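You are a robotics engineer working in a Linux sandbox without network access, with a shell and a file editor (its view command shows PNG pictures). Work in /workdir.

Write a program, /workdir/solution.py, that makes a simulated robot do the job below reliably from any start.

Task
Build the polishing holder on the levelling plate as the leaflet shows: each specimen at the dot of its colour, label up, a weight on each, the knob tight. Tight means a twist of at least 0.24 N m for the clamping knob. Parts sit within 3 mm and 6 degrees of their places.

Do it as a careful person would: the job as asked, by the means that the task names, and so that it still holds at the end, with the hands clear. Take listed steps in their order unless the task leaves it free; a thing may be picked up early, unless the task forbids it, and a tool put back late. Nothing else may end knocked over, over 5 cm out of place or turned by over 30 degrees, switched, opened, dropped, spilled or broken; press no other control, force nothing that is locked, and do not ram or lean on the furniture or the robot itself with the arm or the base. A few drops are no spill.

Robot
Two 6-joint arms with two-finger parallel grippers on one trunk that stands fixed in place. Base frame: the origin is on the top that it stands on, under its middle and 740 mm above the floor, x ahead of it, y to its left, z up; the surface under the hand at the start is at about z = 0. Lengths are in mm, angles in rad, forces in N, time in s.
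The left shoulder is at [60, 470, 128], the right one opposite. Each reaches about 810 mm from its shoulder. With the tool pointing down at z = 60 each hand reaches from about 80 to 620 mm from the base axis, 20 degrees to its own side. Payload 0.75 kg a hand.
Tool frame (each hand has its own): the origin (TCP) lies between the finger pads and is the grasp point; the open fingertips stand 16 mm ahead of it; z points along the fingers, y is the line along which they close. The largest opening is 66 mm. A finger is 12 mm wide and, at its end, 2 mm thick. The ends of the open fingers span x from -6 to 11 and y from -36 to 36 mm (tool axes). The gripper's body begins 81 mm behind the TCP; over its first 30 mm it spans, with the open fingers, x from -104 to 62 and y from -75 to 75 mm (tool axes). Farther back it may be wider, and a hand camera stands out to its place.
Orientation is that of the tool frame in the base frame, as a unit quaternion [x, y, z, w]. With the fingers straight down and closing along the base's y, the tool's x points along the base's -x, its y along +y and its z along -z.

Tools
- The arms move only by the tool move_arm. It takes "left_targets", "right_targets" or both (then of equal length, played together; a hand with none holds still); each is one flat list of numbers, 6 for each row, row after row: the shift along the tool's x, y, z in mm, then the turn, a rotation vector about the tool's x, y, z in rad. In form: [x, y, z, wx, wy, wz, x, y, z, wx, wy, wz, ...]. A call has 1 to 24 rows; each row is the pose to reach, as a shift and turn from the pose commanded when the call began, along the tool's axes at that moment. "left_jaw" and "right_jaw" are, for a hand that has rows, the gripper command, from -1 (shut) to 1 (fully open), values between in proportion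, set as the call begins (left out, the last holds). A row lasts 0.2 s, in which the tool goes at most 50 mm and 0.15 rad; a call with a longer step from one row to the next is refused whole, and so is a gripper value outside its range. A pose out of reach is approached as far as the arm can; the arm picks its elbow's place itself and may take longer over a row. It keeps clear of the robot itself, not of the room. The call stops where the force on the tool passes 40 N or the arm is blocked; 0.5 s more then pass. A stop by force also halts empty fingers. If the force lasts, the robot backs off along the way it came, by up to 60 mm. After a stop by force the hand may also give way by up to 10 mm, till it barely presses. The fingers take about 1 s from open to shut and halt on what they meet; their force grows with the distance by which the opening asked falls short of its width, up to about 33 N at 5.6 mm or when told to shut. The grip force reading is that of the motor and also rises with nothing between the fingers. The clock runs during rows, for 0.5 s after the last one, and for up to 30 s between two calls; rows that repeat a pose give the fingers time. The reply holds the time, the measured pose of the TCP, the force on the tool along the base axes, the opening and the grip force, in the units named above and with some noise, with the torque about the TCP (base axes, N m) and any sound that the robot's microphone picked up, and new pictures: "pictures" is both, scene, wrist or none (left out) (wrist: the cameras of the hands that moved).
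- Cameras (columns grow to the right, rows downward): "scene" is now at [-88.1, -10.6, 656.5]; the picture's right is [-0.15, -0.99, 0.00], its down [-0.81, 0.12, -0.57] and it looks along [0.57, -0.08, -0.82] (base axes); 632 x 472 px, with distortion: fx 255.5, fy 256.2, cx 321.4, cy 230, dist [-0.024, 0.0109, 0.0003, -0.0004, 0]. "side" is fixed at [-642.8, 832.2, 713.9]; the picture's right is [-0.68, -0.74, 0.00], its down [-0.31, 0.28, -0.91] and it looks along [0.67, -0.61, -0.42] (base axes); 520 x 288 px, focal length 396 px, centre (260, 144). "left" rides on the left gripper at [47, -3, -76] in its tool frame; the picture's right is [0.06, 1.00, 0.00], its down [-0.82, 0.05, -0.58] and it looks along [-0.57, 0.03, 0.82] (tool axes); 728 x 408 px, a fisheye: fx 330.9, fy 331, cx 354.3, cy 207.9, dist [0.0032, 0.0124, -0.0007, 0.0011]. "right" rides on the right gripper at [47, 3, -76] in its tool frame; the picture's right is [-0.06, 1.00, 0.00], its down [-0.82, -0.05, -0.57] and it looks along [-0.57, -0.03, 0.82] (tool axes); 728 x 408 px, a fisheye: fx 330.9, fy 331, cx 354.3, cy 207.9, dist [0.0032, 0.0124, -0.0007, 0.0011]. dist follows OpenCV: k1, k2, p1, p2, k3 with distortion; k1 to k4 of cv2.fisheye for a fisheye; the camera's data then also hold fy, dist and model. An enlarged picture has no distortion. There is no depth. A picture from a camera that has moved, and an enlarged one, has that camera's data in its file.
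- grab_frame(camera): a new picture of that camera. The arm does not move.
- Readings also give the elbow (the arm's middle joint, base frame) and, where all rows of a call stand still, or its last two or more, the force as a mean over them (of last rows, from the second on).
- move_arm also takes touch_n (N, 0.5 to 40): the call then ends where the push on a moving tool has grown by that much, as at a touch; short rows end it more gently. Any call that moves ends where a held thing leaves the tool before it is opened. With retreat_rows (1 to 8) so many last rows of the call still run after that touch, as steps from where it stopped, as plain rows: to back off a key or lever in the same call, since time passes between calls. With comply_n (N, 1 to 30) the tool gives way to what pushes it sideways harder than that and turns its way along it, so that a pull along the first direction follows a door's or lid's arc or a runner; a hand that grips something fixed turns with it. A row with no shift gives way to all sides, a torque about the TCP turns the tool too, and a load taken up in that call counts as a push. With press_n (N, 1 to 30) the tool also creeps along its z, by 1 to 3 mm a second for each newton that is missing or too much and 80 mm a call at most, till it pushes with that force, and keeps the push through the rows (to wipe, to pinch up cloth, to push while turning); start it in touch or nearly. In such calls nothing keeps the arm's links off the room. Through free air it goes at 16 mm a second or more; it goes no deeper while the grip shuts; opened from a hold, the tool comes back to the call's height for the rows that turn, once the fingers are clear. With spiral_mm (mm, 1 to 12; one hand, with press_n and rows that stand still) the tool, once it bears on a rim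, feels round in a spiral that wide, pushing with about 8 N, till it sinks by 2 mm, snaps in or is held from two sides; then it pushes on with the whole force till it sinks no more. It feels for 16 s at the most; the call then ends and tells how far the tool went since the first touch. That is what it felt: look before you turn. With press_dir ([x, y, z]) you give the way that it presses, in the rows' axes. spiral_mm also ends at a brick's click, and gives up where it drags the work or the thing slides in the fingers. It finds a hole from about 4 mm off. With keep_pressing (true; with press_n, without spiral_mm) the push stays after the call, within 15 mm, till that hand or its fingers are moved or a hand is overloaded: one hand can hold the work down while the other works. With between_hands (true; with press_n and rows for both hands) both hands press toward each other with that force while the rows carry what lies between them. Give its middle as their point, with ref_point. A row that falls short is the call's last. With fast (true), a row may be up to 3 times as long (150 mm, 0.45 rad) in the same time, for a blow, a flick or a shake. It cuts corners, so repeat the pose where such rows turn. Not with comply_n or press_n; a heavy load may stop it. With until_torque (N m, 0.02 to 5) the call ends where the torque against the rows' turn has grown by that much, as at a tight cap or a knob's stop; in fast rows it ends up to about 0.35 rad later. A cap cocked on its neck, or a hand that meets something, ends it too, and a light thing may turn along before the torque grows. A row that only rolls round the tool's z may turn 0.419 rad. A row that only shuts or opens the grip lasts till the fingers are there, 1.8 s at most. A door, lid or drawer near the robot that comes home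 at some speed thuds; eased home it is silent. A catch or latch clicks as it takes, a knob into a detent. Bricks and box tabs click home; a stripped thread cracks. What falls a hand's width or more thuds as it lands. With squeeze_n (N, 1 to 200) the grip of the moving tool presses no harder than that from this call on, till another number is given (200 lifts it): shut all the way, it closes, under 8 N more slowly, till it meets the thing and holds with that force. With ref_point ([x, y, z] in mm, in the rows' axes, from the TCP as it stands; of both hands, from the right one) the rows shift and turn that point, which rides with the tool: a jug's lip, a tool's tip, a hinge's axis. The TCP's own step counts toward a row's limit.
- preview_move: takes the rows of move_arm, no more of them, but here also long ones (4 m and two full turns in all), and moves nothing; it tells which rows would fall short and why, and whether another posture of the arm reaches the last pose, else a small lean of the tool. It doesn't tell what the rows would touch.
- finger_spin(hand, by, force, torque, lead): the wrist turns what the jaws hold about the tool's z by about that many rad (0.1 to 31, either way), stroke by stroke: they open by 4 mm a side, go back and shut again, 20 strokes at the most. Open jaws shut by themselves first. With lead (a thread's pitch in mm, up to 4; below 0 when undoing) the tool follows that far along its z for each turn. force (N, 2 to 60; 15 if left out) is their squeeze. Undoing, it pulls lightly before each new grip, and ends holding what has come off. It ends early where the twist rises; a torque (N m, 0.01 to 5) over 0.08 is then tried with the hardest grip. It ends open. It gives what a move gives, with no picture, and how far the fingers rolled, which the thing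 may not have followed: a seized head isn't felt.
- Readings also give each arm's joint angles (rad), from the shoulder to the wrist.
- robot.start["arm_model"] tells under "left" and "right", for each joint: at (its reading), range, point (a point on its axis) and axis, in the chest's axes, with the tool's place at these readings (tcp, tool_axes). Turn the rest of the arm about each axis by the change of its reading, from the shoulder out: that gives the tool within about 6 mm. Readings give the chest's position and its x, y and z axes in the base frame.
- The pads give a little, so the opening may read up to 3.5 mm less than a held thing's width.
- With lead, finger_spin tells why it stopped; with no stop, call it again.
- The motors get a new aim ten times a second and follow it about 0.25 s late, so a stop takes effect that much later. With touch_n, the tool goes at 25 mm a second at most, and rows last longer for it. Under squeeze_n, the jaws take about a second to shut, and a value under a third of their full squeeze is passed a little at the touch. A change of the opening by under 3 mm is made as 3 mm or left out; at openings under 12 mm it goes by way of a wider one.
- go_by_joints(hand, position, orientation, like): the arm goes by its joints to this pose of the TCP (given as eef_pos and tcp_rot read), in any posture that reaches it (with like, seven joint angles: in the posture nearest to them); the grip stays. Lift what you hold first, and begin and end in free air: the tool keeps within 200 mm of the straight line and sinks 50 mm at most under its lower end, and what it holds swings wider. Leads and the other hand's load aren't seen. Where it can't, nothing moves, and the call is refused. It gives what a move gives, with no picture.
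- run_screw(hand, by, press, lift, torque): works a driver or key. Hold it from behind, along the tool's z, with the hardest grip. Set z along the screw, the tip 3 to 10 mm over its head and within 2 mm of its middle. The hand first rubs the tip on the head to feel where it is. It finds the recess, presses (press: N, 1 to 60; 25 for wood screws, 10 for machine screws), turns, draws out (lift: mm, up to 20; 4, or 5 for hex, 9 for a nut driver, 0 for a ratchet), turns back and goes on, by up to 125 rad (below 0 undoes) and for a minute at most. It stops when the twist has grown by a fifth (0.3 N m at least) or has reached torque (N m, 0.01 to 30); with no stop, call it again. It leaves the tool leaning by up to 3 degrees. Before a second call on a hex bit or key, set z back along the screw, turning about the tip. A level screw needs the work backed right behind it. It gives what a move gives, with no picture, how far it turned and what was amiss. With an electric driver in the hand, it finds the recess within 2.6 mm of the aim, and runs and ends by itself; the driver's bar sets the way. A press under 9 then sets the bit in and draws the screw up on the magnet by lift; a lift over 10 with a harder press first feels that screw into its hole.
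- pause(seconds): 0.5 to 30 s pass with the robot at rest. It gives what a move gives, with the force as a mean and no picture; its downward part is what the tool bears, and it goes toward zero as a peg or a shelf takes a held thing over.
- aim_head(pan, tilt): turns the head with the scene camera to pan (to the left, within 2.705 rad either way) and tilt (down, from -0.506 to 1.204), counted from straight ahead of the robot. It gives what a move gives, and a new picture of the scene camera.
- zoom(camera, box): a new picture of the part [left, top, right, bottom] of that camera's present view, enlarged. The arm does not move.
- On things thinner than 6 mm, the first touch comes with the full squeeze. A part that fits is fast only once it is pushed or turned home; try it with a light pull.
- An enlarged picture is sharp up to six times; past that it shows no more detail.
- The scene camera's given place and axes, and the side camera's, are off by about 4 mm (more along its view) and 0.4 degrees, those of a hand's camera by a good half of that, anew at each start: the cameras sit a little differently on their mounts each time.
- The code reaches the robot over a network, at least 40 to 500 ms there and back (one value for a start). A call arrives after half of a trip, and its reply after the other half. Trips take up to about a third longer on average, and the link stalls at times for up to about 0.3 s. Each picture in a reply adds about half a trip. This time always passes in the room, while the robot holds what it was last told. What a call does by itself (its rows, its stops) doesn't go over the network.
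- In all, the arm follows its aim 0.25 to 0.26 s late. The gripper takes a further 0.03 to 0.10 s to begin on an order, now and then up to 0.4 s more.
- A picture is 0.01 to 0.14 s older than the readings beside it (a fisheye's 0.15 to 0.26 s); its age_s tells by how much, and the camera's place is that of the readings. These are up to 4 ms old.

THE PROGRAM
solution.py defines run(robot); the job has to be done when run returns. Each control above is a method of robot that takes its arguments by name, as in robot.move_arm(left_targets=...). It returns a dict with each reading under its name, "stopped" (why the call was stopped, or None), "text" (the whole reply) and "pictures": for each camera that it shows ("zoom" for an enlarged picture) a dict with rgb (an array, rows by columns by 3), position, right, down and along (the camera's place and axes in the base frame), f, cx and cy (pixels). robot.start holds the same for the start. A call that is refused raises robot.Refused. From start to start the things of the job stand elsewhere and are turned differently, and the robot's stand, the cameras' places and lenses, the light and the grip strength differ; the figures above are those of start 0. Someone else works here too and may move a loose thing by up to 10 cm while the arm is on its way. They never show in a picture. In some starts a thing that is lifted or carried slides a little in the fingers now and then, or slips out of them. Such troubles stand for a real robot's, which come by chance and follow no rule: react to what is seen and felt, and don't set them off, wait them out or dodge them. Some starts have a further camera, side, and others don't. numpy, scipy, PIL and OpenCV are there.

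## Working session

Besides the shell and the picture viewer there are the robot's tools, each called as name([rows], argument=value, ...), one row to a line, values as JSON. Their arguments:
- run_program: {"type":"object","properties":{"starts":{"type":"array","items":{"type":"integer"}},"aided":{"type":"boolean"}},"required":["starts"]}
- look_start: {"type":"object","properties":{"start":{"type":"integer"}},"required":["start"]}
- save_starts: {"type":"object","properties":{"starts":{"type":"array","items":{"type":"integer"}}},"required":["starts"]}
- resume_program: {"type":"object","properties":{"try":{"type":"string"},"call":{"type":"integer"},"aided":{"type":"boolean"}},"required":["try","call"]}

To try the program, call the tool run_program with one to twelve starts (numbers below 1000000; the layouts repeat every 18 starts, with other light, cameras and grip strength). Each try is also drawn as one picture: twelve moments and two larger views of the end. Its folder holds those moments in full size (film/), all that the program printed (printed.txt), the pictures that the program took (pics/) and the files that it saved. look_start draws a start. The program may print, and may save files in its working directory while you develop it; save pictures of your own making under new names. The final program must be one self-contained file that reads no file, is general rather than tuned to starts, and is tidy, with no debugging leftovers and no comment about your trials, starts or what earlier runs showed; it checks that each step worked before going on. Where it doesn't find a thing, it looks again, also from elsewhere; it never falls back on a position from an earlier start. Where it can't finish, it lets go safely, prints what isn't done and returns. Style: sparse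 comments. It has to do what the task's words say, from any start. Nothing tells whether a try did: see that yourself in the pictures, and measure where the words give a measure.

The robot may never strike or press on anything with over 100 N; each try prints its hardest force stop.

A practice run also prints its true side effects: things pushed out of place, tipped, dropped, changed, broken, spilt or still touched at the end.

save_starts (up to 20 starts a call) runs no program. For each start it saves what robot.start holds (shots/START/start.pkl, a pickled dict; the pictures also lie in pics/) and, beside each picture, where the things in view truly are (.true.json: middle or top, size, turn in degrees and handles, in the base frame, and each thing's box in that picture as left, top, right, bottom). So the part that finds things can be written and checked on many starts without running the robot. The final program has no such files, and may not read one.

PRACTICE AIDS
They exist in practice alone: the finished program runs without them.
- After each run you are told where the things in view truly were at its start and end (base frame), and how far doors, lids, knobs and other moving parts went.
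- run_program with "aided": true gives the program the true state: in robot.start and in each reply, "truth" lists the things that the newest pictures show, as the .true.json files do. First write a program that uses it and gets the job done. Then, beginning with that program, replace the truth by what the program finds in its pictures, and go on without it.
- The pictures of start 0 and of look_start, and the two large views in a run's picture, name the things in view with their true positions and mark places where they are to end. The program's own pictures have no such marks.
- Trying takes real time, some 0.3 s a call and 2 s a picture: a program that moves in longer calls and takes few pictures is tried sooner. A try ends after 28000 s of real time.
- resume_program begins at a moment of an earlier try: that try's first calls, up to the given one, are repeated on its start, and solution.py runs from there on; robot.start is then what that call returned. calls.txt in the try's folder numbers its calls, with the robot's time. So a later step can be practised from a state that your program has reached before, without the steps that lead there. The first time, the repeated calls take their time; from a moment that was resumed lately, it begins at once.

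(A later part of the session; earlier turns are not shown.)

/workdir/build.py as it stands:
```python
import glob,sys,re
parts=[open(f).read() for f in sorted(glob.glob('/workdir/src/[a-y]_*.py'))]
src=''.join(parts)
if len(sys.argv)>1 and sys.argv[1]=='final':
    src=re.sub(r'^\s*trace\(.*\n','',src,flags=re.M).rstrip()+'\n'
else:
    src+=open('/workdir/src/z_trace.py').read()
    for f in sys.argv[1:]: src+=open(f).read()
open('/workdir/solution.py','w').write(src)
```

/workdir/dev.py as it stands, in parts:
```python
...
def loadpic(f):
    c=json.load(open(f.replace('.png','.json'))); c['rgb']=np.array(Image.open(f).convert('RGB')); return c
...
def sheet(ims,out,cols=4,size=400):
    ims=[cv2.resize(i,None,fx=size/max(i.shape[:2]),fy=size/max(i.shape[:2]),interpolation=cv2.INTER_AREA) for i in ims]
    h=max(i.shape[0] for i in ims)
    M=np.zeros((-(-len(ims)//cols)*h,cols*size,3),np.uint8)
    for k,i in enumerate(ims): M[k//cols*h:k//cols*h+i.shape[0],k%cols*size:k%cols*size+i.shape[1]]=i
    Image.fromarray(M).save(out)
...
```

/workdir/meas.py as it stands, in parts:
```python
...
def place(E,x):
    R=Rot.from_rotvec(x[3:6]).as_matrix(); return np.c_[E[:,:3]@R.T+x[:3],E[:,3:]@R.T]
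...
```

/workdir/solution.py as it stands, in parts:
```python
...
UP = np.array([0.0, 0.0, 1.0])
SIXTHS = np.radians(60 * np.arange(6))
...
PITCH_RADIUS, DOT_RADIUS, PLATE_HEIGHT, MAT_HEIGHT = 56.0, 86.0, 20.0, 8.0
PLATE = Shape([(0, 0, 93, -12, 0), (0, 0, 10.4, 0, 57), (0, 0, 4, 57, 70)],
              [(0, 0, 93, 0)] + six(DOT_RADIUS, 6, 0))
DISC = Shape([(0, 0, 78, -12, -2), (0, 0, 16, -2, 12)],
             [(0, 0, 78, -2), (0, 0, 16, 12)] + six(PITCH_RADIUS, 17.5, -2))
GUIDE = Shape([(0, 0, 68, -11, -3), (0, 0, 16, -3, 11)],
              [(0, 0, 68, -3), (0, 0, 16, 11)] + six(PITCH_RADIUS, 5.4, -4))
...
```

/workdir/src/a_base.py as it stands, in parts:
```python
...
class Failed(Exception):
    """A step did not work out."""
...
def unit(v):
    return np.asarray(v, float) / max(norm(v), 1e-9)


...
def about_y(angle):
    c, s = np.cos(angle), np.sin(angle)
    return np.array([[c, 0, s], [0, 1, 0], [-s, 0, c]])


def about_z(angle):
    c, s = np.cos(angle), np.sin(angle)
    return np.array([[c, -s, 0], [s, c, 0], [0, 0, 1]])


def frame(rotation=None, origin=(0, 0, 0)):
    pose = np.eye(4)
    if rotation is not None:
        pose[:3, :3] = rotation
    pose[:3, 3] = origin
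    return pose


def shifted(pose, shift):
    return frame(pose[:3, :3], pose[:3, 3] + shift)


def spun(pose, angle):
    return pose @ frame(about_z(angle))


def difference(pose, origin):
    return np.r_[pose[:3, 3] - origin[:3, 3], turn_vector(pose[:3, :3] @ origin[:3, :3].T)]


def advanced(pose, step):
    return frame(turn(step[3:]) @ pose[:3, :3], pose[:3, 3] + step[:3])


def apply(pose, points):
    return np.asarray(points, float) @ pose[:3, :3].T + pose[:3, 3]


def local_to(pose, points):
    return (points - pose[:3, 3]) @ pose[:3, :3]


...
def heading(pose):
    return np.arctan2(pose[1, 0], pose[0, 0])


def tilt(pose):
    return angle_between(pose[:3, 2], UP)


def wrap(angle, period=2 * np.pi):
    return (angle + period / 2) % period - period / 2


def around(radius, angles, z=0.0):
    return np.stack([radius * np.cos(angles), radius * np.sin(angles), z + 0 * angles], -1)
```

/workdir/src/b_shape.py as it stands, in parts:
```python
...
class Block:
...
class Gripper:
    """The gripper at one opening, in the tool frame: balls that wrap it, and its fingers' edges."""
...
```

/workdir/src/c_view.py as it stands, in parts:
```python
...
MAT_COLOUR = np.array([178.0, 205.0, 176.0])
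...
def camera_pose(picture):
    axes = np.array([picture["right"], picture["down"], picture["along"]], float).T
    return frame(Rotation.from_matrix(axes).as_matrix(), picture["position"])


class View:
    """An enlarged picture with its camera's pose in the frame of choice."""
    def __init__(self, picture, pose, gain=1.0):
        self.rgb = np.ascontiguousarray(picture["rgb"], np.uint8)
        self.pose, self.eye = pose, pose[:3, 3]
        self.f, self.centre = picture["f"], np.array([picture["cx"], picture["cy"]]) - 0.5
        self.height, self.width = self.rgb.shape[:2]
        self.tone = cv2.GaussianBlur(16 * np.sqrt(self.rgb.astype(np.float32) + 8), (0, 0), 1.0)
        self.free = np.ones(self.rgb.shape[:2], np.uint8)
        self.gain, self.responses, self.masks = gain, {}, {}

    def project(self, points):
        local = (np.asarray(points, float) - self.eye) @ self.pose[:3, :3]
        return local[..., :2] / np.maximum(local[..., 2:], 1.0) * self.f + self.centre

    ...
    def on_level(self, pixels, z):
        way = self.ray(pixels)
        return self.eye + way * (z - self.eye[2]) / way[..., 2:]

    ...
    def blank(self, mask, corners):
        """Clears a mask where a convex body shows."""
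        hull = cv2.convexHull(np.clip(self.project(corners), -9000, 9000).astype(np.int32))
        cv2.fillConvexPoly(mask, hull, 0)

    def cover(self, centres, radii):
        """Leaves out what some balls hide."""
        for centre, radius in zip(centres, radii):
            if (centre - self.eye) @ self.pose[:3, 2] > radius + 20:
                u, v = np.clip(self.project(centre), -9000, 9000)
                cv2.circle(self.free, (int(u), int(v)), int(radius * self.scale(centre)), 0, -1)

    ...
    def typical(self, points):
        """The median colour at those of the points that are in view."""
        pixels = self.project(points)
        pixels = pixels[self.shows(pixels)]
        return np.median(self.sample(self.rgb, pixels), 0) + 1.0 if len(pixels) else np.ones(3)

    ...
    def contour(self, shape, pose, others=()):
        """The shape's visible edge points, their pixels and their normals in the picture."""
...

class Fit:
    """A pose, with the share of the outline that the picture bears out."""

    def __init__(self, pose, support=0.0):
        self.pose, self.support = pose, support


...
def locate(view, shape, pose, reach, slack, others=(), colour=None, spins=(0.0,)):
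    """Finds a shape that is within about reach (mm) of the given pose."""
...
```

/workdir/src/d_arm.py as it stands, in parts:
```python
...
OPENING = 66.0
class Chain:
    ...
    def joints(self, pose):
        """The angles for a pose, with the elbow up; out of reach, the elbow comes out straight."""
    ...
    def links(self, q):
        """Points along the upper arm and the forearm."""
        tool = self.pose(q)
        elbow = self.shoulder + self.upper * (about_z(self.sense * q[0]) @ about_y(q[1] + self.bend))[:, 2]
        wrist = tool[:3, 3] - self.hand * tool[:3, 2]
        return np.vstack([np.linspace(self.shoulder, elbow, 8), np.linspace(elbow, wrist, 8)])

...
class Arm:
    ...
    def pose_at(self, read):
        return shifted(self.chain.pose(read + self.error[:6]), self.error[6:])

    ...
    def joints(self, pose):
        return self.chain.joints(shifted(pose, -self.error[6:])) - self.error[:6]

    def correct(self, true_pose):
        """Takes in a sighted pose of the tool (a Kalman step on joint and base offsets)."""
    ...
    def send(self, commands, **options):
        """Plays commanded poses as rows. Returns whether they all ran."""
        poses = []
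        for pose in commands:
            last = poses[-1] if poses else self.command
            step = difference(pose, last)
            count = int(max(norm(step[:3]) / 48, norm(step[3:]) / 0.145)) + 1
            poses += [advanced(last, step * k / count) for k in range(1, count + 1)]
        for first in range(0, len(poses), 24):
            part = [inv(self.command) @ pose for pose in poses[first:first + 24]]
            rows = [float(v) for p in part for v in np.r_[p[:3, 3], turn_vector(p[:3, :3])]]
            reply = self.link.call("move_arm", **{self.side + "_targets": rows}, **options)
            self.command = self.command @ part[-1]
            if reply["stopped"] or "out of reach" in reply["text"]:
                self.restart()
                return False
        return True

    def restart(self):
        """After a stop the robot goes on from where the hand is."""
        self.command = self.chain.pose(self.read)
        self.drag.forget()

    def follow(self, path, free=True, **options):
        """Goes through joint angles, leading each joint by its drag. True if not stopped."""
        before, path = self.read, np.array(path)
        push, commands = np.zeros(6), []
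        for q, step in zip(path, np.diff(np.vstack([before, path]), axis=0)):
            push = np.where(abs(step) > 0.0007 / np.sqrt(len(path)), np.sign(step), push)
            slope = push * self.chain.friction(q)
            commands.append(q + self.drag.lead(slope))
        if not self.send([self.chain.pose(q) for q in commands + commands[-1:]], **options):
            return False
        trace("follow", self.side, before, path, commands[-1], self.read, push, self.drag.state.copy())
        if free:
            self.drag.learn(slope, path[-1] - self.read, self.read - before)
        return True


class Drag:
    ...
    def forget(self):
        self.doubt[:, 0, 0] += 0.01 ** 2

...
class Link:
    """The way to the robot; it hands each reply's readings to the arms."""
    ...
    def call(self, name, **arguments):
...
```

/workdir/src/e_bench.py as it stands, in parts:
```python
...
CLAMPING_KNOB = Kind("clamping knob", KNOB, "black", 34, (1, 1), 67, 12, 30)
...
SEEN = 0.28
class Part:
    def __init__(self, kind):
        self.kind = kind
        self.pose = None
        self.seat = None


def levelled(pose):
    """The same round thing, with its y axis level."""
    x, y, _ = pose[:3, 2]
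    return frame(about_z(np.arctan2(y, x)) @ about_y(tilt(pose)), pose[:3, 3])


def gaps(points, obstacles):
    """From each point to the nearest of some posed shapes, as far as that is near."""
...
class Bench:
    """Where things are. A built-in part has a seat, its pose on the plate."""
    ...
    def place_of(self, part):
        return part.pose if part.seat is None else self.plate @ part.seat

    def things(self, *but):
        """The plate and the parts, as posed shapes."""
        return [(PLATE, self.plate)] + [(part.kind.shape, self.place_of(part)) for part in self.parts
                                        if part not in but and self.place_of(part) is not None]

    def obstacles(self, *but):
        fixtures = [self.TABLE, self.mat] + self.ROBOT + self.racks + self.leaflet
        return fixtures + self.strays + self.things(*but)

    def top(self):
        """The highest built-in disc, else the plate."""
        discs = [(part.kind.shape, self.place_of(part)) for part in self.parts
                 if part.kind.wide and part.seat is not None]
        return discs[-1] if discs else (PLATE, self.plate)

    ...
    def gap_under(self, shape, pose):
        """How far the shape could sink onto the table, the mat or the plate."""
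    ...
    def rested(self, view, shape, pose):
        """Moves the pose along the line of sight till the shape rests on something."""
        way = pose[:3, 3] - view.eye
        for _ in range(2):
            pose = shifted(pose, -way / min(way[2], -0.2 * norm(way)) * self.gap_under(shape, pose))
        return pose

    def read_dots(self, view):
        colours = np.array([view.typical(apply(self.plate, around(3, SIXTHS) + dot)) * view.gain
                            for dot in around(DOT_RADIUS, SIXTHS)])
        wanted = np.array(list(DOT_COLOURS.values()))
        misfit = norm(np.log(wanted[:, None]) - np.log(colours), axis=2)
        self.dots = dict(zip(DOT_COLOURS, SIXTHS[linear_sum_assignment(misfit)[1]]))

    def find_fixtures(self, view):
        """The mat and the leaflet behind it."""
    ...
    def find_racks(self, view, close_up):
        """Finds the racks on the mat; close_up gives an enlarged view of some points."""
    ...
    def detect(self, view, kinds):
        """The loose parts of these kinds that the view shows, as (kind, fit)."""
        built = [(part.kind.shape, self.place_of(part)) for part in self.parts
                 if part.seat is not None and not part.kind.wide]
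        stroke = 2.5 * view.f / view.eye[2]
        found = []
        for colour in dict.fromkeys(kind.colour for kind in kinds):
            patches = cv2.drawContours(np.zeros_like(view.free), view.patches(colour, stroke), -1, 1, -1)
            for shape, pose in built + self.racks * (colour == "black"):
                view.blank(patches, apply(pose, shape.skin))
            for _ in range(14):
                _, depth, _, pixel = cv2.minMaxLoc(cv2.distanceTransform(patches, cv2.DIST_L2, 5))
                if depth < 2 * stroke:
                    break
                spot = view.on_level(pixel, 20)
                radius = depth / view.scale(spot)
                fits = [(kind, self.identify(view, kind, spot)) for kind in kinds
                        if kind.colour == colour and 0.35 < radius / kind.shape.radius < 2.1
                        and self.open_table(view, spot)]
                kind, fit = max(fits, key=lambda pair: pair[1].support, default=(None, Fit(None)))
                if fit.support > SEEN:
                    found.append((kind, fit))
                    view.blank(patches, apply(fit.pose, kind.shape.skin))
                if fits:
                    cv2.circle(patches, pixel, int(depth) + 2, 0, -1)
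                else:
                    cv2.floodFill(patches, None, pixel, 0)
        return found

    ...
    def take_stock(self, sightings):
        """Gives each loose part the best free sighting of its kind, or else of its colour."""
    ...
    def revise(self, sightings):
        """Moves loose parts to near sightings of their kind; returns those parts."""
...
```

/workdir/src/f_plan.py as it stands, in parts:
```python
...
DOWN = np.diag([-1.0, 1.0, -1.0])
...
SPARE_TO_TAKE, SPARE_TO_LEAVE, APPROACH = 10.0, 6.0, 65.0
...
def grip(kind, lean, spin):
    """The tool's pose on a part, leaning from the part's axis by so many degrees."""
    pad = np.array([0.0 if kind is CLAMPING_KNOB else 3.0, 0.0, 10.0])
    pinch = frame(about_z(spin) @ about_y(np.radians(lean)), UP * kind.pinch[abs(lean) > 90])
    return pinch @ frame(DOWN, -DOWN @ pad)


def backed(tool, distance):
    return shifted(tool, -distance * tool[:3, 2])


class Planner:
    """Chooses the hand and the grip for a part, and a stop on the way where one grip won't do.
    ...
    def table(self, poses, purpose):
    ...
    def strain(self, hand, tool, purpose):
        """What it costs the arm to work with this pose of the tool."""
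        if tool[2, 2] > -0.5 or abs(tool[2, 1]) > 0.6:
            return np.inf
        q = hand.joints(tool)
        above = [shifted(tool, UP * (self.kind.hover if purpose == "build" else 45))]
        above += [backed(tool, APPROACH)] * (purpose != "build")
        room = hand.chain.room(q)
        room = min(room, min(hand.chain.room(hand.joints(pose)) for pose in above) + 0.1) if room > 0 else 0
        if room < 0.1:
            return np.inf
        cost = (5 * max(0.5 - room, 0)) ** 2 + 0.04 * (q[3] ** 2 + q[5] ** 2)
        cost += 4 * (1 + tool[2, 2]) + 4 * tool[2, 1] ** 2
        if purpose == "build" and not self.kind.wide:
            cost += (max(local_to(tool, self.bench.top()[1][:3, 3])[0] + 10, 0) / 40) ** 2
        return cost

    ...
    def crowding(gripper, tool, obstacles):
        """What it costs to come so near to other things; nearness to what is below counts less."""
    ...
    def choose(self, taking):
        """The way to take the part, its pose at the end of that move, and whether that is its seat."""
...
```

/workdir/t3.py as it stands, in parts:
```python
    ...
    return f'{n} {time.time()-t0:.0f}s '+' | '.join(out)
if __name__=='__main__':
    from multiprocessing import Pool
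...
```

```bash
cd /workdir && python3 - <<'E'
p='src/c_view.py'; s=open(p).read()
s=s.replace('''        cv2.fillConvexPoly(mask, hull, 0)
''','''        cv2.fillConvexPoly(mask, hull, 0)
        cv2.polylines(mask, [hull], True, 0, 5)
''')
open(p,'w').write(s)

p='src/d_arm.py'; s=open(p).read()
s=s.replace('''        """Plays commanded poses as rows. Returns whether they all ran."""''','''        """Plays commanded poses as rows."""''')
s=s.replace('''                self.restart()
                return False
        return True
''','''                self.restart()
                raise Failed(f"the {self.side} arm stopped: {reply['stopped'] or 'out of reach'}")
''')
s=s.replace('''leading each joint by its drag. True if not stopped."""''','''leading each joint by its drag."""''')
s=s.replace('''        if not self.send([self.chain.pose(q) for q in commands + commands[-1:]], **options):
            return False
''','''        self.send([self.chain.pose(q) for q in commands + commands[-1:]], **options)
''')
s=s.replace('''self.read - before)
        return True
''','''self.read - before)
''')
s=s.replace('''        trace("follow", self.side, before, path, commands[-1], self.read, push, self.drag.state.copy())
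''','''        trace("follow", self.side, self.pose_at(path[-1]), self.pose, self.drag.state.copy())
''')
open(p,'w').write(s)

p='src/e_bench.py'; s=open(p).read()
s=s.replace('''        self.seat = None

''','''        self.seat = None
        self.tried = []

''')
open(p,'w').write(s)

p='src/f_plan.py'; s=open(p).read()
s=s.replace('''        if purpose == "build" and not self.kind.wide:''','''        if purpose == "take":
            cost += 0.03 * norm(q - hand.read) ** 2
            cost += 2 * sum(norm(difference(tool, tried)[3:]) < 0.4 for tried in self.part.tried)
        if purpose == "build" and not self.kind.wide:''')
open(p,'w').write(s)
E
cat > src/g_hand.py <<'E'
# ---------------------------------------------------------------- head and hands

def box_around(point, half):
    return np.asarray(point) + Block(*2 * np.array(half)).skin


def eased(path, effort):
    """Resamples a path, one step for each unit of effort, with a gentle start and end."""
    along = np.r_[0, np.cumsum(np.asarray(effort) + 1e-6)]
    count = int(along[-1] + 2.5)
    speed = np.minimum(np.minimum(np.arange(count) + 0.7, count - np.arange(count) - 0.5), 2.5)
    marks = along[-1] * np.cumsum(speed) / speed.sum()
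    return np.array([np.interp(marks, along, column) for column in np.transpose(path)]).T


class Head:
    """The scene camera; fix sets its mount right."""

    def __init__(self, link):
        self.link, self.fix, self.gain = link, np.eye(4), 1.0
        self.picture = link.call("aim_head", pan=0.0, tilt=1.1)["pictures"]["scene"]

    def look(self, points):
        """An enlarged view of the points, without what the arms hide."""
        whole = View(self.picture, camera_pose(self.picture) @ self.fix)
        pixels, size = whole.project(points), np.array([whole.width, whole.height])
        corner = np.clip(pixels.min(0), 0, size - 40)
        box = [int(v) for v in (*corner, *np.clip(pixels.max(0), corner + 39, size))]
        picture = self.link.call("zoom", camera="scene", box=box)["pictures"]["zoom"]
        view = View(picture, camera_pose(picture) @ self.fix, self.gain)
        for arm in self.link.arms:
            gripper = Gripper(arm.width)
            view.cover(apply(arm.pose, gripper.points), np.maximum(gripper.margins, 6))
            view.cover(arm.chain.links(arm.read)[4:], [35] * 12)
        return view


class Hand(Arm):
    """An arm with its gripper and camera. hold is the pose of the held part in the tool frame."""

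    def __init__(self, link, side, bench, head):
        super().__init__(link, side)
        self.bench, self.head, self.gain = bench, head, 1.0
        self.part = self.hold = None
        self.home = frame(DOWN, self.chain.shoulder + (240, 0, 170))

    def jaw(self, opening):
        return {self.side + "_jaw": float(np.clip(2 * opening / OPENING - 1, -1, 1))}

    def set_opening(self, opening):
        self.send([self.command], **self.jaw(opening))

    def glide(self, *poses, pace=18.0, **options):
        """Goes along straight lines, at so many millimetres a row."""
        path, effort = [self.read], []
        for start, end in zip((self.pose,) + poses, poses):
            step = difference(end, start)
            path += [self.joints(advanced(start, step * k / 6)) for k in range(1, 7)]
            effort += [max(norm(step[:3]) / pace, norm(step[3:]) / 0.1) / 6] * 6
        self.follow(eased(path, effort), **options)

    def raised(self, pose, height):
        """Joint angles above a pose, drawn in as far as the arm's reach demands."""
        pose = shifted(pose, UP * max(height - pose[2, 3], 0))
        inward = unit((self.chain.shoulder - pose[:3, 3]) * (1, 1, 0))
        options = [self.joints(shifted(pose, inward * step)) for step in range(0, 200, 10)]
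        q = next((q for q in options if q[2] - self.chain.bend > 0.4), options[-1])
        return np.clip(q, *(self.chain.limits + (0.05, -0.05)).T)

    def room_along(self, tools):
        """By how much a path passes things, less a margin that shrinks toward its ends."""
        gripper = Gripper(max(self.width, 44))
        points, margins = gripper.points, gripper.margins
        if self.part:
            points = np.vstack([points, apply(self.hold, self.part.kind.shape.skin)])
            margins = np.pad(margins, (0, len(points) - len(margins)))
        obstacles = self.bench.obstacles(self.part)
        room = np.array([(gaps(apply(tool, points), obstacles) - margins).min() for tool in tools])
        spots = np.array([tool[:3, 3] for tool in tools])
        ends = [room[end] + 0.25 * norm(spots - spots[end], axis=1) for end in (0, -1)]
        return (room - np.minimum(np.minimum(*ends) - 4, 28)).min()

    def travel(self, pose, **options):
        """Goes by the joints to a pose, rising as far as it takes to pass over things."""
        best = None
        for height in (0, 130, 160, 200, 250, 310):
            corners = self.read, self.raised(self.pose, height), self.raised(pose, height), self.joints(pose)
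            path = np.vstack([np.linspace(a, b, 8) for a, b in zip(corners, corners[1:])])
            tools = [self.pose_at(q) for q in path]
            room = self.room_along(tools) if self.bench.mat else 0.0
            if best is None or room > best[0] + 2:
                best = room, path, tools
            if room >= 0:
                break
        room, path, tools = best
        trace("travel", self.side, room, height)
        steps = [difference(b, a) for a, b in zip(tools, tools[1:])]
        self.follow(eased(path, [max(norm(s[:3]) / 36, norm(s[3:]) / 0.125) for s in steps]), **options)

    def park(self):
        if norm(difference(self.pose, self.home)[:3]) > 45:
            self.travel(self.home)

    def vantage(self, point, distance, roll=0.0):
        """A pose from which the camera looks at a point, or None if there is none."""
        x, y, _ = point - self.chain.shoulder
        for lean in (0.15, 0.35, 0.0, 0.55, -0.2, -0.45):
            tool = frame(about_z(np.arctan2(y, x)) @ about_y(-lean) @ DOWN @ about_z(roll))
            tool = shifted(tool, point - apply(tool @ self.mount, UP * distance))
            if (self.chain.room(self.joints(tool)) > 0.25
                    and Planner.crowding(Gripper(OPENING), tool, self.bench.obstacles()) == 0):
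                return tool
        return None

    def snap(self):
        picture = self.link.call("zoom", camera=self.side, box=[150, 0, 558, 408])["pictures"]["zoom"]
        return View(picture, self.pose @ self.mount, self.gain)

    def look(self, view=None):
        """The camera's view, without the fingers."""
        view = view or self.snap()
        view.place(self.pose @ self.mount)
        for finger in Gripper(self.width).fingers:
            view.blank(view.free, apply(self.pose, finger))
        return view

    def calibrate(self):
        """Learns where the camera sits from the fingertips, and where the hand is from the plate."""
        shifts, plate = [], self.bench.plate
        nominal = self.mount
        for roll, opening, distance in ((0.0, 30, 250), (0.9, 50, 230), (-0.9, 40, 220), (0.0, 34, 200)):
            pose = self.vantage(plate[:3, 3], distance, roll)
            if pose is None:
                continue
            self.travel(pose, **self.jaw(opening))
            view = self.snap()
            fit = locate(view, Gripper(self.width), self.pose, 5, (4, 0.002, 0.002))
            if fit.support > 0.5:
                shifts.append((inv(fit.pose) @ view.pose - nominal)[:3, 3])
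                self.mount = shifted(nominal, np.mean(shifts, 0))
            view = self.look(view)
            fit = locate(view, PLATE, plate, 45, (25, 0.15, 0.15), spins=(-0.1, -0.05, 0, 0.05, 0.1))
            if fit.support > 0.45:
                self.correct(plate @ inv(fit.pose) @ self.pose)
                self.gain = mat_gain(view, fit.pose)
        if not shifts or np.isscalar(self.gain):
            raise Failed(f"the {self.side} camera does not find its fingers and the plate")

    def find(self, part):
        """Takes a close look at a part and at what is around it."""
        bench, view = self.bench, self.look()
        sightings = bench.detect(view, [part.kind for part in bench.loose()])
        if part not in bench.revise(sightings):
            raise Failed(f"the {part.kind.name} is not where it was")
        gap = bench.gap_under(part.kind.shape, part.pose)
        if abs(gap) < 9:
            self.error[8] -= gap
            for _, fit in sightings:
                fit.pose[2, 3] -= gap

    def take(self, part, pose, held):
        """Grips the part, which lies at that pose, and lifts it."""
        kind = part.kind
        self.glide(backed(pose @ held, 24))
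        fit = locate(self.look(), kind.shape, pose, 8, (5, 0.05, 0.05), self.bench.obstacles(part), kind.colour)
        if fit.support < SEEN:
            raise Failed(f"the {kind.name} has moved")
        part.pose, tool = fit.pose, fit.pose @ held
        self.glide(backed(tool, 16), backed(tool, 1), pace=6)
        for _ in range(4):
            if (abs(local_to(tool, self.pose[:3, 3])) < (1.8, 1.2, 1.6)).all():
                break
            self.glide(tool)
        trace("take", kind.name, tool, self.pose)
        self.hold = inv(self.pose) @ part.pose
        self.set_opening(0)
        if not -6 < self.width - kind.width < 2.5:
            raise Failed(f"the fingers missed the {kind.name}")
        self.part = part
        self.drag.forget()
        self.glide(shifted(tool, UP * 48), pace=9)

    def measure_hold(self, view):
        kind, pose = self.part.kind, self.pose @ self.hold
        fit = locate(view, kind.shape, pose, 5, (3, 0.1, 0.1))
        if fit.support < 0.5:
            pivots = [self.pose @ frame(about_y(angle), UP * 10) @ frame(None, UP * -10) @ self.hold
                      for angle in np.linspace(-0.6, 0.6, 9)]
            guesses = [shifted(pivot, UP * -drop) for pivot in pivots for drop in (0, 4, 8)]
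            wider = match(view, kind.shape, guesses, 10, (5, 0.15, 0.15))
            fit = wider if wider.support > fit.support + 0.05 else fit
        if fit.support < SEEN:
            raise Failed(f"the {kind.name} is not seen in the fingers")
        self.hold = inv(self.pose) @ fit.pose

    def sight(self):
        """Measures where the hand and what it holds are, against the top of the stack."""
        view, held = self.look(), []
        if self.part:
            self.measure_hold(view)
            held = [(self.part.kind.shape, self.pose @ self.hold)]
        if self.part and self.part.kind.wide:
            shape, pose = held[0]
            fit = locate(self.head.look(box_around(pose[:3, 3], (100, 100, 15))), shape, pose, 14, (8, 0.04, 0.04))
            true_pose = fit.pose @ inv(self.hold)
        else:
            shape, pose = self.bench.top()
            others = [thing for thing in self.bench.things(self.part) if thing[0] is not shape]
            fit = locate(view, shape, pose, 14, (8, 0.04, 0.04), others + held, spins=(-0.04, 0, 0.04))
            true_pose = pose @ inv(fit.pose) @ self.pose
        if fit.support < SEEN:
            raise Failed("the holder is not where it was")
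        trace("sight", difference(true_pose, self.pose), fit.support, self.hold)
        self.correct(true_pose)
        view.place(self.pose @ self.mount)
        return view

    def tool_for(self, goal, height):
        return shifted(goal, UP * height) @ inv(self.hold)

    def miss(self, goal):
        """How far the foot of the held part is from its place at the goal."""
        foot = UP * self.part.kind.shape.solids[:, 3].min()
        return apply(self.pose @ self.hold, foot) - apply(goal, foot)

    def line_up(self, goal):
        """Brings the held part to just above what it goes into."""
        height = self.part.kind.entry + 6
        over = max(self.miss(goal)[2], height)
        self.glide(self.tool_for(goal, over), self.tool_for(goal, height), pace=9)
        self.sight()
        for _ in range(7):
            askew = norm(difference(self.pose @ self.hold, goal)[3:])
            if norm(self.miss(goal)[:2]) < 0.55 and askew < 0.015:
                break
            self.follow([self.joints(self.tool_for(goal, height))])
        trace("lined", self.miss(goal), askew)

    def lower(self, goal):
        """Lowers the held part to its goal; false if it stays up on something."""
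        aim = self.miss(goal)[2]
        while aim > -2 and self.miss(goal)[2] - aim < 8:
            aim = max(aim - 16, -2)
            self.glide(self.tool_for(goal, aim), pace=4, free=aim > 5 and self.miss(goal)[2] < aim - 99)
            trace("lower", aim, self.miss(goal))
        return self.miss(goal)[2] < 3.5

    def let_go(self, rise):
        """Opens the fingers a little and draws them straight up."""
        self.set_opening(self.part.kind.width + SPARE_TO_LEAVE)
        self.part = None
        self.drag.forget()
        self.glide(shifted(self.pose, UP * rise), pace=10)

    def set_down(self, pose):
        part = self.part
        self.travel(self.tool_for(pose, 40))
        self.measure_hold(self.look())
        self.glide(self.tool_for(pose, 12), pace=9)
        self.lower(shifted(pose, UP * -2))
        part.pose = levelled(pose) if not part.kind.wide else pose
        self.let_go(45)

    def build_in(self, goal):
        part, kind = self.part, self.part.kind
        self.travel(self.tool_for(goal, kind.hover))
        self.sight()
        for offset in ((0, 0, 0), (0, 0, 0), *around(1.3, SIXTHS[::2])):
            self.line_up(shifted(goal, offset))
            if self.screw_down(goal) if kind is CLAMPING_KNOB else self.lower(shifted(goal, offset)):
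                break
        else:
            raise Failed(f"the {kind.name} does not go in")
        self.let_go(max(kind.hover, 45))
        part.seat = inv(self.bench.plate) @ goal

    def screw_down(self, goal):
        raise SystemExit


E
cat > src/h_job.py <<'E'
# ---------------------------------------------------------------- the job

class Job:
    def __init__(self, robot):
        self.link, self.bench = Link(robot), Bench()
        self.head = Head(self.link)
        self.hands = [Hand(self.link, side, self.bench, self.head) for side in ("left", "right")]

    def park(self, but=None):
        for hand in self.hands:
            if hand is not but:
                hand.park()

    def find_plate(self, view):
        """Finds the plate anywhere in the view; returns a close view of it and the fit in that."""
        guesses = [frame(None, (x, 0, PLATE_HEIGHT)) for x in range(120, 480, 20)]
        fits = [match(view, PLATE, [guess], 350, (10, 0.02, 1)) for guess in guesses]
        fits = [fit for fit in fits if abs(fit.pose[2, 3] - PLATE_HEIGHT) < 25]
        for fit in sorted(fits, key=lambda fit: -fit.support)[:4]:
            near = self.head.look(box_around(fit.pose[:3, 3], (125, 125, 10)))
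            fit = locate(near, PLATE, fit.pose, 20, (15, 0.05, 0.2), spins=SIXTHS / 6)
            if fit.support > 0.45:
                return near, fit
        raise Failed("the levelling plate is not seen")

    def get_bearings(self):
        """The plate lies level on the mat; that sets the scene camera right, and then the arms."""
        bench, head = self.bench, self.head
        self.park()
        near, fit = self.find_plate(head.look(box_around((300, 0, 0), (300, 520, 0))))
        middle = near.on_level(near.project(fit.pose[:3, 3]), PLATE_HEIGHT)
        bench.plate = frame(about_z(heading(fit.pose)), middle)
        head.fix = head.fix @ inv(near.pose) @ bench.plate @ inv(fit.pose) @ near.pose
        head.gain = near.gain = mat_gain(near, fit.pose)
        near.place(bench.plate @ inv(fit.pose) @ near.pose)
        bench.read_dots(near)
        view = head.look(box_around(middle + (90, 0, 0), (270, 440, 20)))
        bench.find_fixtures(view)
        bench.find_racks(view, head.look)
        self.survey()
        for hand in self.hands[::-1]:
            self.park(but=hand)
            hand.calibrate()

    def survey(self):
        """Looks over the table for the loose parts, and farther out if any is missing."""
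        bench, sightings = self.bench, []
        self.park()
        near = [(x, y) for x in (135, 395) for y in (-310, -20, 270)]
        far = [(x, y) for x in (60, 330, 600) for y in (-500, 480)] + [(600, -170), (600, 160)]
        for spots in (near, far):
            for x, y in spots:
                sightings += self.spot_parts(self.head.look(box_around((x, y, 25), (165, 200, 25))))
            bench.take_stock(sightings)
            if all(part.pose is not None for part in bench.loose()):
                break
        trace("survey", [(part.kind.name, part.pose) for part in bench.loose()])
        return sightings

    def spot_parts(self, view):
        sightings = self.bench.detect(view, [part.kind for part in self.bench.loose()])
        for kind, fit in sightings:
            fit.pose = self.bench.rested(view, kind.shape, fit.pose)
        return sightings

    def search(self, part):
        """Looks for a missing part again, then with the hands' cameras."""
        sightings = self.survey()
        for hand, side in zip(self.hands, (1, -1)):
            for x, y in [(x, y) for y in (0, 170, 340, 510) for x in (120, 290, 460)]:
                pose = hand.vantage(np.array([x, side * y, 0.0]), 300)
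                if part.pose is None and pose is not None:
                    self.park(but=hand)
                    hand.travel(pose, **hand.jaw(OPENING))
                    sightings += self.spot_parts(hand.look())
                    self.bench.take_stock(sightings)
        if part.pose is None:
            raise Failed(f"the {part.kind.name} is not seen")

    def move(self, part):
        """Takes the part to its seat, or to a place from which it can get there."""
        planner, looked = Planner(self.hands, self.bench, part), []
        for _ in range(4):
            taking = planner.table([part.pose], "take")
            way, goal, final = planner.choose(taking)
            hand, pose, held = way[0], taking[way][1], grip(part.kind, *way[1:])
            start = backed(pose @ held, APPROACH)
            if hand in looked and norm(difference(start, hand.pose)[3:]) < 0.45:
                break
            self.park(but=hand)
            hand.travel(start, **hand.jaw(part.kind.width + SPARE_TO_TAKE))
            if len(looked) == 2 and hand in looked:
                break
            hand.find(part)
            looked.append(hand)
        part.tried.append(pose @ held)
        hand.take(part, pose, held)
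        part.tried.pop()
        if final:
            hand.build_in(goal)
            self.check(hand, part)
        else:
            hand.set_down(goal)

    def check(self, hand, part):
        """Looks whether the part sits in its place."""
        bench, kind = self.bench, part.kind
        goal, others = bench.place_of(part), bench.things(part)
        if kind.wide:
            hand.park()
            view = self.head.look(box_around(goal[:3, 3], (110, 110, 20)))
        else:
            view = hand.sight()
        fit = locate(view, kind.shape, goal, 10, (6, 0.08, 0.1), others, kind.colour)
        miss = difference(fit.pose, goal)
        trace("check", kind.name, miss, fit.support)
        if fit.support < SEEN or norm(miss[:3]) > 3.5 or tilt(fit.pose) > 0.09:
            part.seat = None
            raise Failed(f"the {kind.name} does not sit right")
        if kind.wide:
            part.seat = spun(part.seat, wrap(heading(fit.pose) - heading(goal), np.pi / 3))
            part.seat = spun(part.seat, heading(part.seat) * -1 + wrap(heading(part.seat), np.pi / 3))

    def recover(self):
        """Frees the hands and looks at everything anew."""
        for hand in self.hands:
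            if hand.part and hand.width > hand.part.kind.width - 8:
                hand.glide(shifted(hand.pose, UP * hand.part.kind.hover))
                planner = Planner([hand], self.bench, hand.part)
                raise SystemExit
            hand.part = None
            if hand.pose[2, 3] < 120:
                hand.set_opening(max(hand.width + 8, 40))
                hand.glide(shifted(hand.pose, UP * 45))
        self.survey()

    def next_part(self):
        """The next part by the leaflet; of the weights, those that are not upright go first."""
        loose = self.bench.loose()
        alike = [part for part in loose if part.kind is loose[0].kind and part.pose is not None]
        return max(alike, key=lambda part: round(tilt(part.pose)), default=loose[0])

    def run(self):
        self.get_bearings()
        troubles = 0
        while self.bench.loose():
            part = self.next_part()
            try:
                if part.pose is None:
                    self.search(part)
                self.move(part)
            except Failed as trouble:
                print(trouble)
                trace("trouble", str(trouble))
                troubles += 1
                if troubles > 4:
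                    raise
                self.recover()
        self.park()


def run(robot):
    Job(robot).run()
E
python3 - <<'E'
p='/workdir/src/c_view.py'; s=open(p).read()
s=s.replace('''        self.pose, self.eye = pose, pose[:3, 3]
        self.f,''','''        self.place(pose)
        self.f,''')
s=s.replace('''    def project(self, points):''','''    def place(self, pose):
        self.pose, self.eye = pose, pose[:3, 3]

    def project(self, points):''')
s=s.replace('''class Fit:''','''def mat_gain(view, plate):
    """The factors that undo the camera's colour cast, from the mat around the plate."""
    return MAT_COLOUR / view.typical(apply(plate, around(105, np.linspace(0, 6.2, 90), -12)))


class Fit:''')
open(p,'w').write(s)
p='/workdir/src/e_bench.py'; s=open(p).read()
s=s.replace('''        return fixtures + self.strays + self.things(*but)''','''        return fixtures + self.strays + self.things(*but)''')
open(p,'w').write(s)
E
cat > src/z_trace.py <<'E'


import pickle, traceback, time
TRACE = []
COUNT = [0]
NAMES = {id(globals()[n]): n for n in "PLATE DISC GUIDE SPECIMEN RING KNOB WEIGHT RACK".split()}
def trace(*items):
    if items[0] == "call":
        COUNT[0] += 1
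        r = items[3]
        a = {k: (v if not k.endswith("targets") else len(v) // 6) for k, v in items[2].items()}
        items = items[:2] + (a, {k: v for k, v in r.items() if k != "pictures"})
    TRACE.append((COUNT[0],) + items)
_match, _init = match, View.__init__
def match(view, shape, guesses, reach, slack, others=(), colour=None):
    fit = _match(view, shape, guesses, reach, slack, others, colour)
    import sys
    f = sys._getframe(1)
    while f.f_code.co_name in ("locate", "attempt", "<listcomp>"): f = f.f_back
    trace("fit", f.f_code.co_name, view.number, view.pose, NAMES.get(id(shape)) or 2 * shape.sides[1][0][1], fit.pose.copy(), fit.support,
          [(NAMES[id(s)], p) for s, p in others if id(s) in NAMES])
    return fit
def _numbered(self, *a, **k):
    self.number = COUNT[0]
    _init(self, *a, **k)
View.__init__ = _numbered
def save_trace():
    pickle.dump(TRACE, open("trace.pkl", "wb"))
_run = run
def run(robot):
    try:
        _run(robot)
    except BaseException:
        print(traceback.format_exc()[-900:])
    save_trace()
E
python3 build.py && python3 -c "import solution"
```

```text
(no output)
```

```bash
cd /workdir && python3 - <<'E'
p='src/g_hand.py'; s=open(p).read()
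s=s.replace('''        fit = locate(self.look(), kind.shape, pose, 8, (5, 0.05, 0.05), self.bench.obstacles(part), kind.colour)
''','''        others = self.bench.racks + self.bench.things(part)
        fit = locate(self.look(), kind.shape, pose, 8, (5, 0.05, 0.05), others, kind.colour)
''')
s=s.replace("free=aim > 5 and self.miss(goal)[2] < aim - 99)","free=False)")
open(p,'w').write(s)
E
cat > rep.py <<'E'
# rep.py RUN [kinds...] : compact log of a try
from dev import *
def load(d):
    d=glob.glob(f'/workdir/runs/{d}*')[0] if not os.path.exists(d) else d
    return d,pickle.load(open(d+'/trace.pkl','rb'))
def f6(e): return f'{np.round(e[:3],1)}{np.round(np.degrees(e[3:]),1)}'.replace('  ',' ')
def line(t):
    n,k,*a=t
    if k=='plan': return f'PLAN {a[0]} {a[1]} lean {a[2]} cost {a[3]:.1f}/{a[4]:.1f} final {a[5][2]}'
    if k=='take': return f'take {np.round(local_to(a[1],a[2][:3,3]),1)}'
    if k=='sight': return f'sight {f6(a[0])} s{a[1]:.2f}'+(f' hold {np.round(a[2][:3,3],1)} ax {np.round(a[2][:3,2],3)}' if a[2] is not None else '')
    if k=='lined': return f'lined {np.round(a[0],1)} {np.degrees(a[1]):.1f}'
    if k=='lower': return f'lower {a[0]:.0f} {np.round(a[1],1)}'
    if k=='check': return f'CHECK {a[0]} {f6(a[1])} s{a[2]:.2f}'
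    if k=='trouble': return 'TROUBLE '+a[0]
    if k=='travel': return f'travel {a[0]} room {a[1]:.0f} h{a[2]}'
    if k=='follow': return f'follow {f6(difference(a[2],a[1]))}'
    if k=='fit': return f'fit {a[0]} #{a[1]} {a[3]} {a[4][:3,3].round(1)} t{np.degrees(tilt(a[4])):.1f} s{a[5]:.2f}'
    if k=='survey': return 'survey '+' '.join(f'{m[:3]}{None if p is None else np.r_[p[:2,3],np.degrees(tilt(p))].round().astype(int).tolist()}' for m,p in a[0])
    if k=='call': return f"call {a[0]} {a[1]} {a[2].get('stopped') or ''}"
    return f'{k} {a}'
if __name__=='__main__':
    d,T=load(sys.argv[1]); args=sys.argv[2:]; rng=[int(a) for a in args if a.isdigit()]+[0,99999][sum(a.isdigit() for a in args):]
    kinds=[a for a in args if not a.isdigit()] or 'plan take sight lined lower check trouble'.split()
    for t in T:
        if rng[0]<=t[0]<=rng[1] and (t[1] in kinds or 'all' in kinds or t[1]=='fit' and t[2] in kinds): print(t[0],line(t))
E
cat > ov.py <<'E'
# ov.py RUN cols size n1 n2 ... : pictures with the fits drawn in
from rep import *
d,T=load(sys.argv[1]); ims=[]
for n in map(int,sys.argv[4:]):
    c=loadpic(glob.glob(f'{d}/pics/{n:03d}_*.png')[0]); im=c['rgb'].copy()
    for t in T:
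        if t[1]=='fit' and t[3]==n and (t[7]>.2 or t[2]!='identify'):
            v=View(c,t[4]); shape=globals()[t[5]] if isinstance(t[5],str) else Gripper(t[5])
            for u in v.contour(shape,t[6],[(globals()[s],p) for s,p in t[8]])[1]: cv2.circle(im,(int(u[0]*16),int(u[1]*16)),24,(255,0,255),-1,cv2.LINE_AA,4)
            u=v.project(t[6][:3,3]); cv2.putText(im,f'{t[7]:.2f}',(int(u[0]),int(u[1])),0,.7,(255,40,40),2)
    cv2.putText(im,str(n),(4,24),0,.9,(255,255,0),2); ims.append(im)
sheet(ims,'v/a.png',int(sys.argv[2]),int(sys.argv[3]))
E
python3 build.py
```

```text
(no output)
```

run_program(starts=[4])

```text
start 4: the program ran to its end; ended at 210 s after 79 calls; force stops 0; side effects: none; picture: runs/013_start4/film.png
truly, at the start (base frame, mm): specimen disc middle [253.0, 195.0, 20.0], turned -90.0 degrees; guide disc middle [462.0, 330.0, 19.0], turned 167.0 degrees; spacer ring middle [268.0, 376.0, 12.0], turned 8.0 degrees; green specimen middle [246.0, -228.0, 20.0], turned -56.0 degrees; load weight middle [320.0, -170.0, 32.0], turned -90.0 degrees; black specimen middle [195.0, -170.0, 20.0], turned -90.0 degrees; load weight middle [320.0, -240.0, 32.0], turned -90.0 degrees; yellow specimen middle [200.0, -357.0, 20.0], turned -163.0 degrees; load weight middle [320.0, -310.0, 32.0], turned -90.0 degrees; red specimen middle [254.0, -384.0, 20.0], turned 94.0 degrees; load weight middle [460.0, -199.0, 31.0], turned -154.0 degrees; blue specimen middle [195.0, -267.0, 20.0], turned -91.0 degrees; load weight middle [452.0, -292.0, 31.0], turned 68.0 degrees; white specimen middle [263.0, -140.0, 20.0], turned 106.0 degrees; load weight middle [466.0, -347.0, 31.0], turned 130.0 degrees; clamping knob middle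 [285.0, 325.0, 17.0], turned -90.0 degrees
truly, at the end (base frame, mm): specimen disc middle [253.0, 195.0, 20.0], turned -90.0 degrees; guide disc middle [462.0, 330.0, 19.0], turned 167.0 degrees; spacer ring middle [268.0, 376.0, 12.0], turned 8.0 degrees; green specimen middle [246.0, -228.0, 20.0], turned -56.0 degrees; load weight middle [320.0, -170.0, 32.0], turned -90.0 degrees; black specimen middle [195.0, -170.0, 20.0], turned -90.0 degrees; load weight middle [320.0, -240.0, 32.0], turned -90.0 degrees; yellow specimen middle [200.0, -357.0, 20.0], turned -163.0 degrees; load weight middle [320.0, -310.0, 32.0], turned -90.0 degrees; red specimen middle [254.0, -384.0, 20.0], turned 94.0 degrees; load weight middle [460.0, -199.0, 31.0], turned -154.0 degrees; blue specimen middle [195.0, -267.0, 20.0], turned -91.0 degrees; load weight middle [452.0, -292.0, 31.0], turned 68.0 degrees; white specimen middle [263.0, -140.0, 20.0], turned 106.0 degrees; load weight middle [466.0, -347.0, 31.0], turned 130.0 degrees; clamping knob middle [285.0, 325.0, 17.0], turned -90.0 degrees
the specimen disc is not where it was
the specimen disc is not where it was
the specimen disc is not where it was
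the specimen disc is not where it was
the specimen disc is not where it was
Traceback (most recent call last):
  File "solution.py", line 1553, in run
    _run(robot)
    ~~~~^^^^^^^
  File "solution.py", line 1521, in run
    Job(robot).run()
    ~~~~~~~~~~~~~~^^
  File "solution.py", line 1509, in run
    self.move(part)
    ~~~~~~~~~^^^^^^
  File "solution.py", line 1452, in move
    hand.find(part)
    ~~~~~~~~~^^^^^^
  File "solution.py", line 1231, in find
    raise Failed(f"the {part.kind.name} is not where it was")
<run_path>.Failed: the specimen disc is not where it was
```

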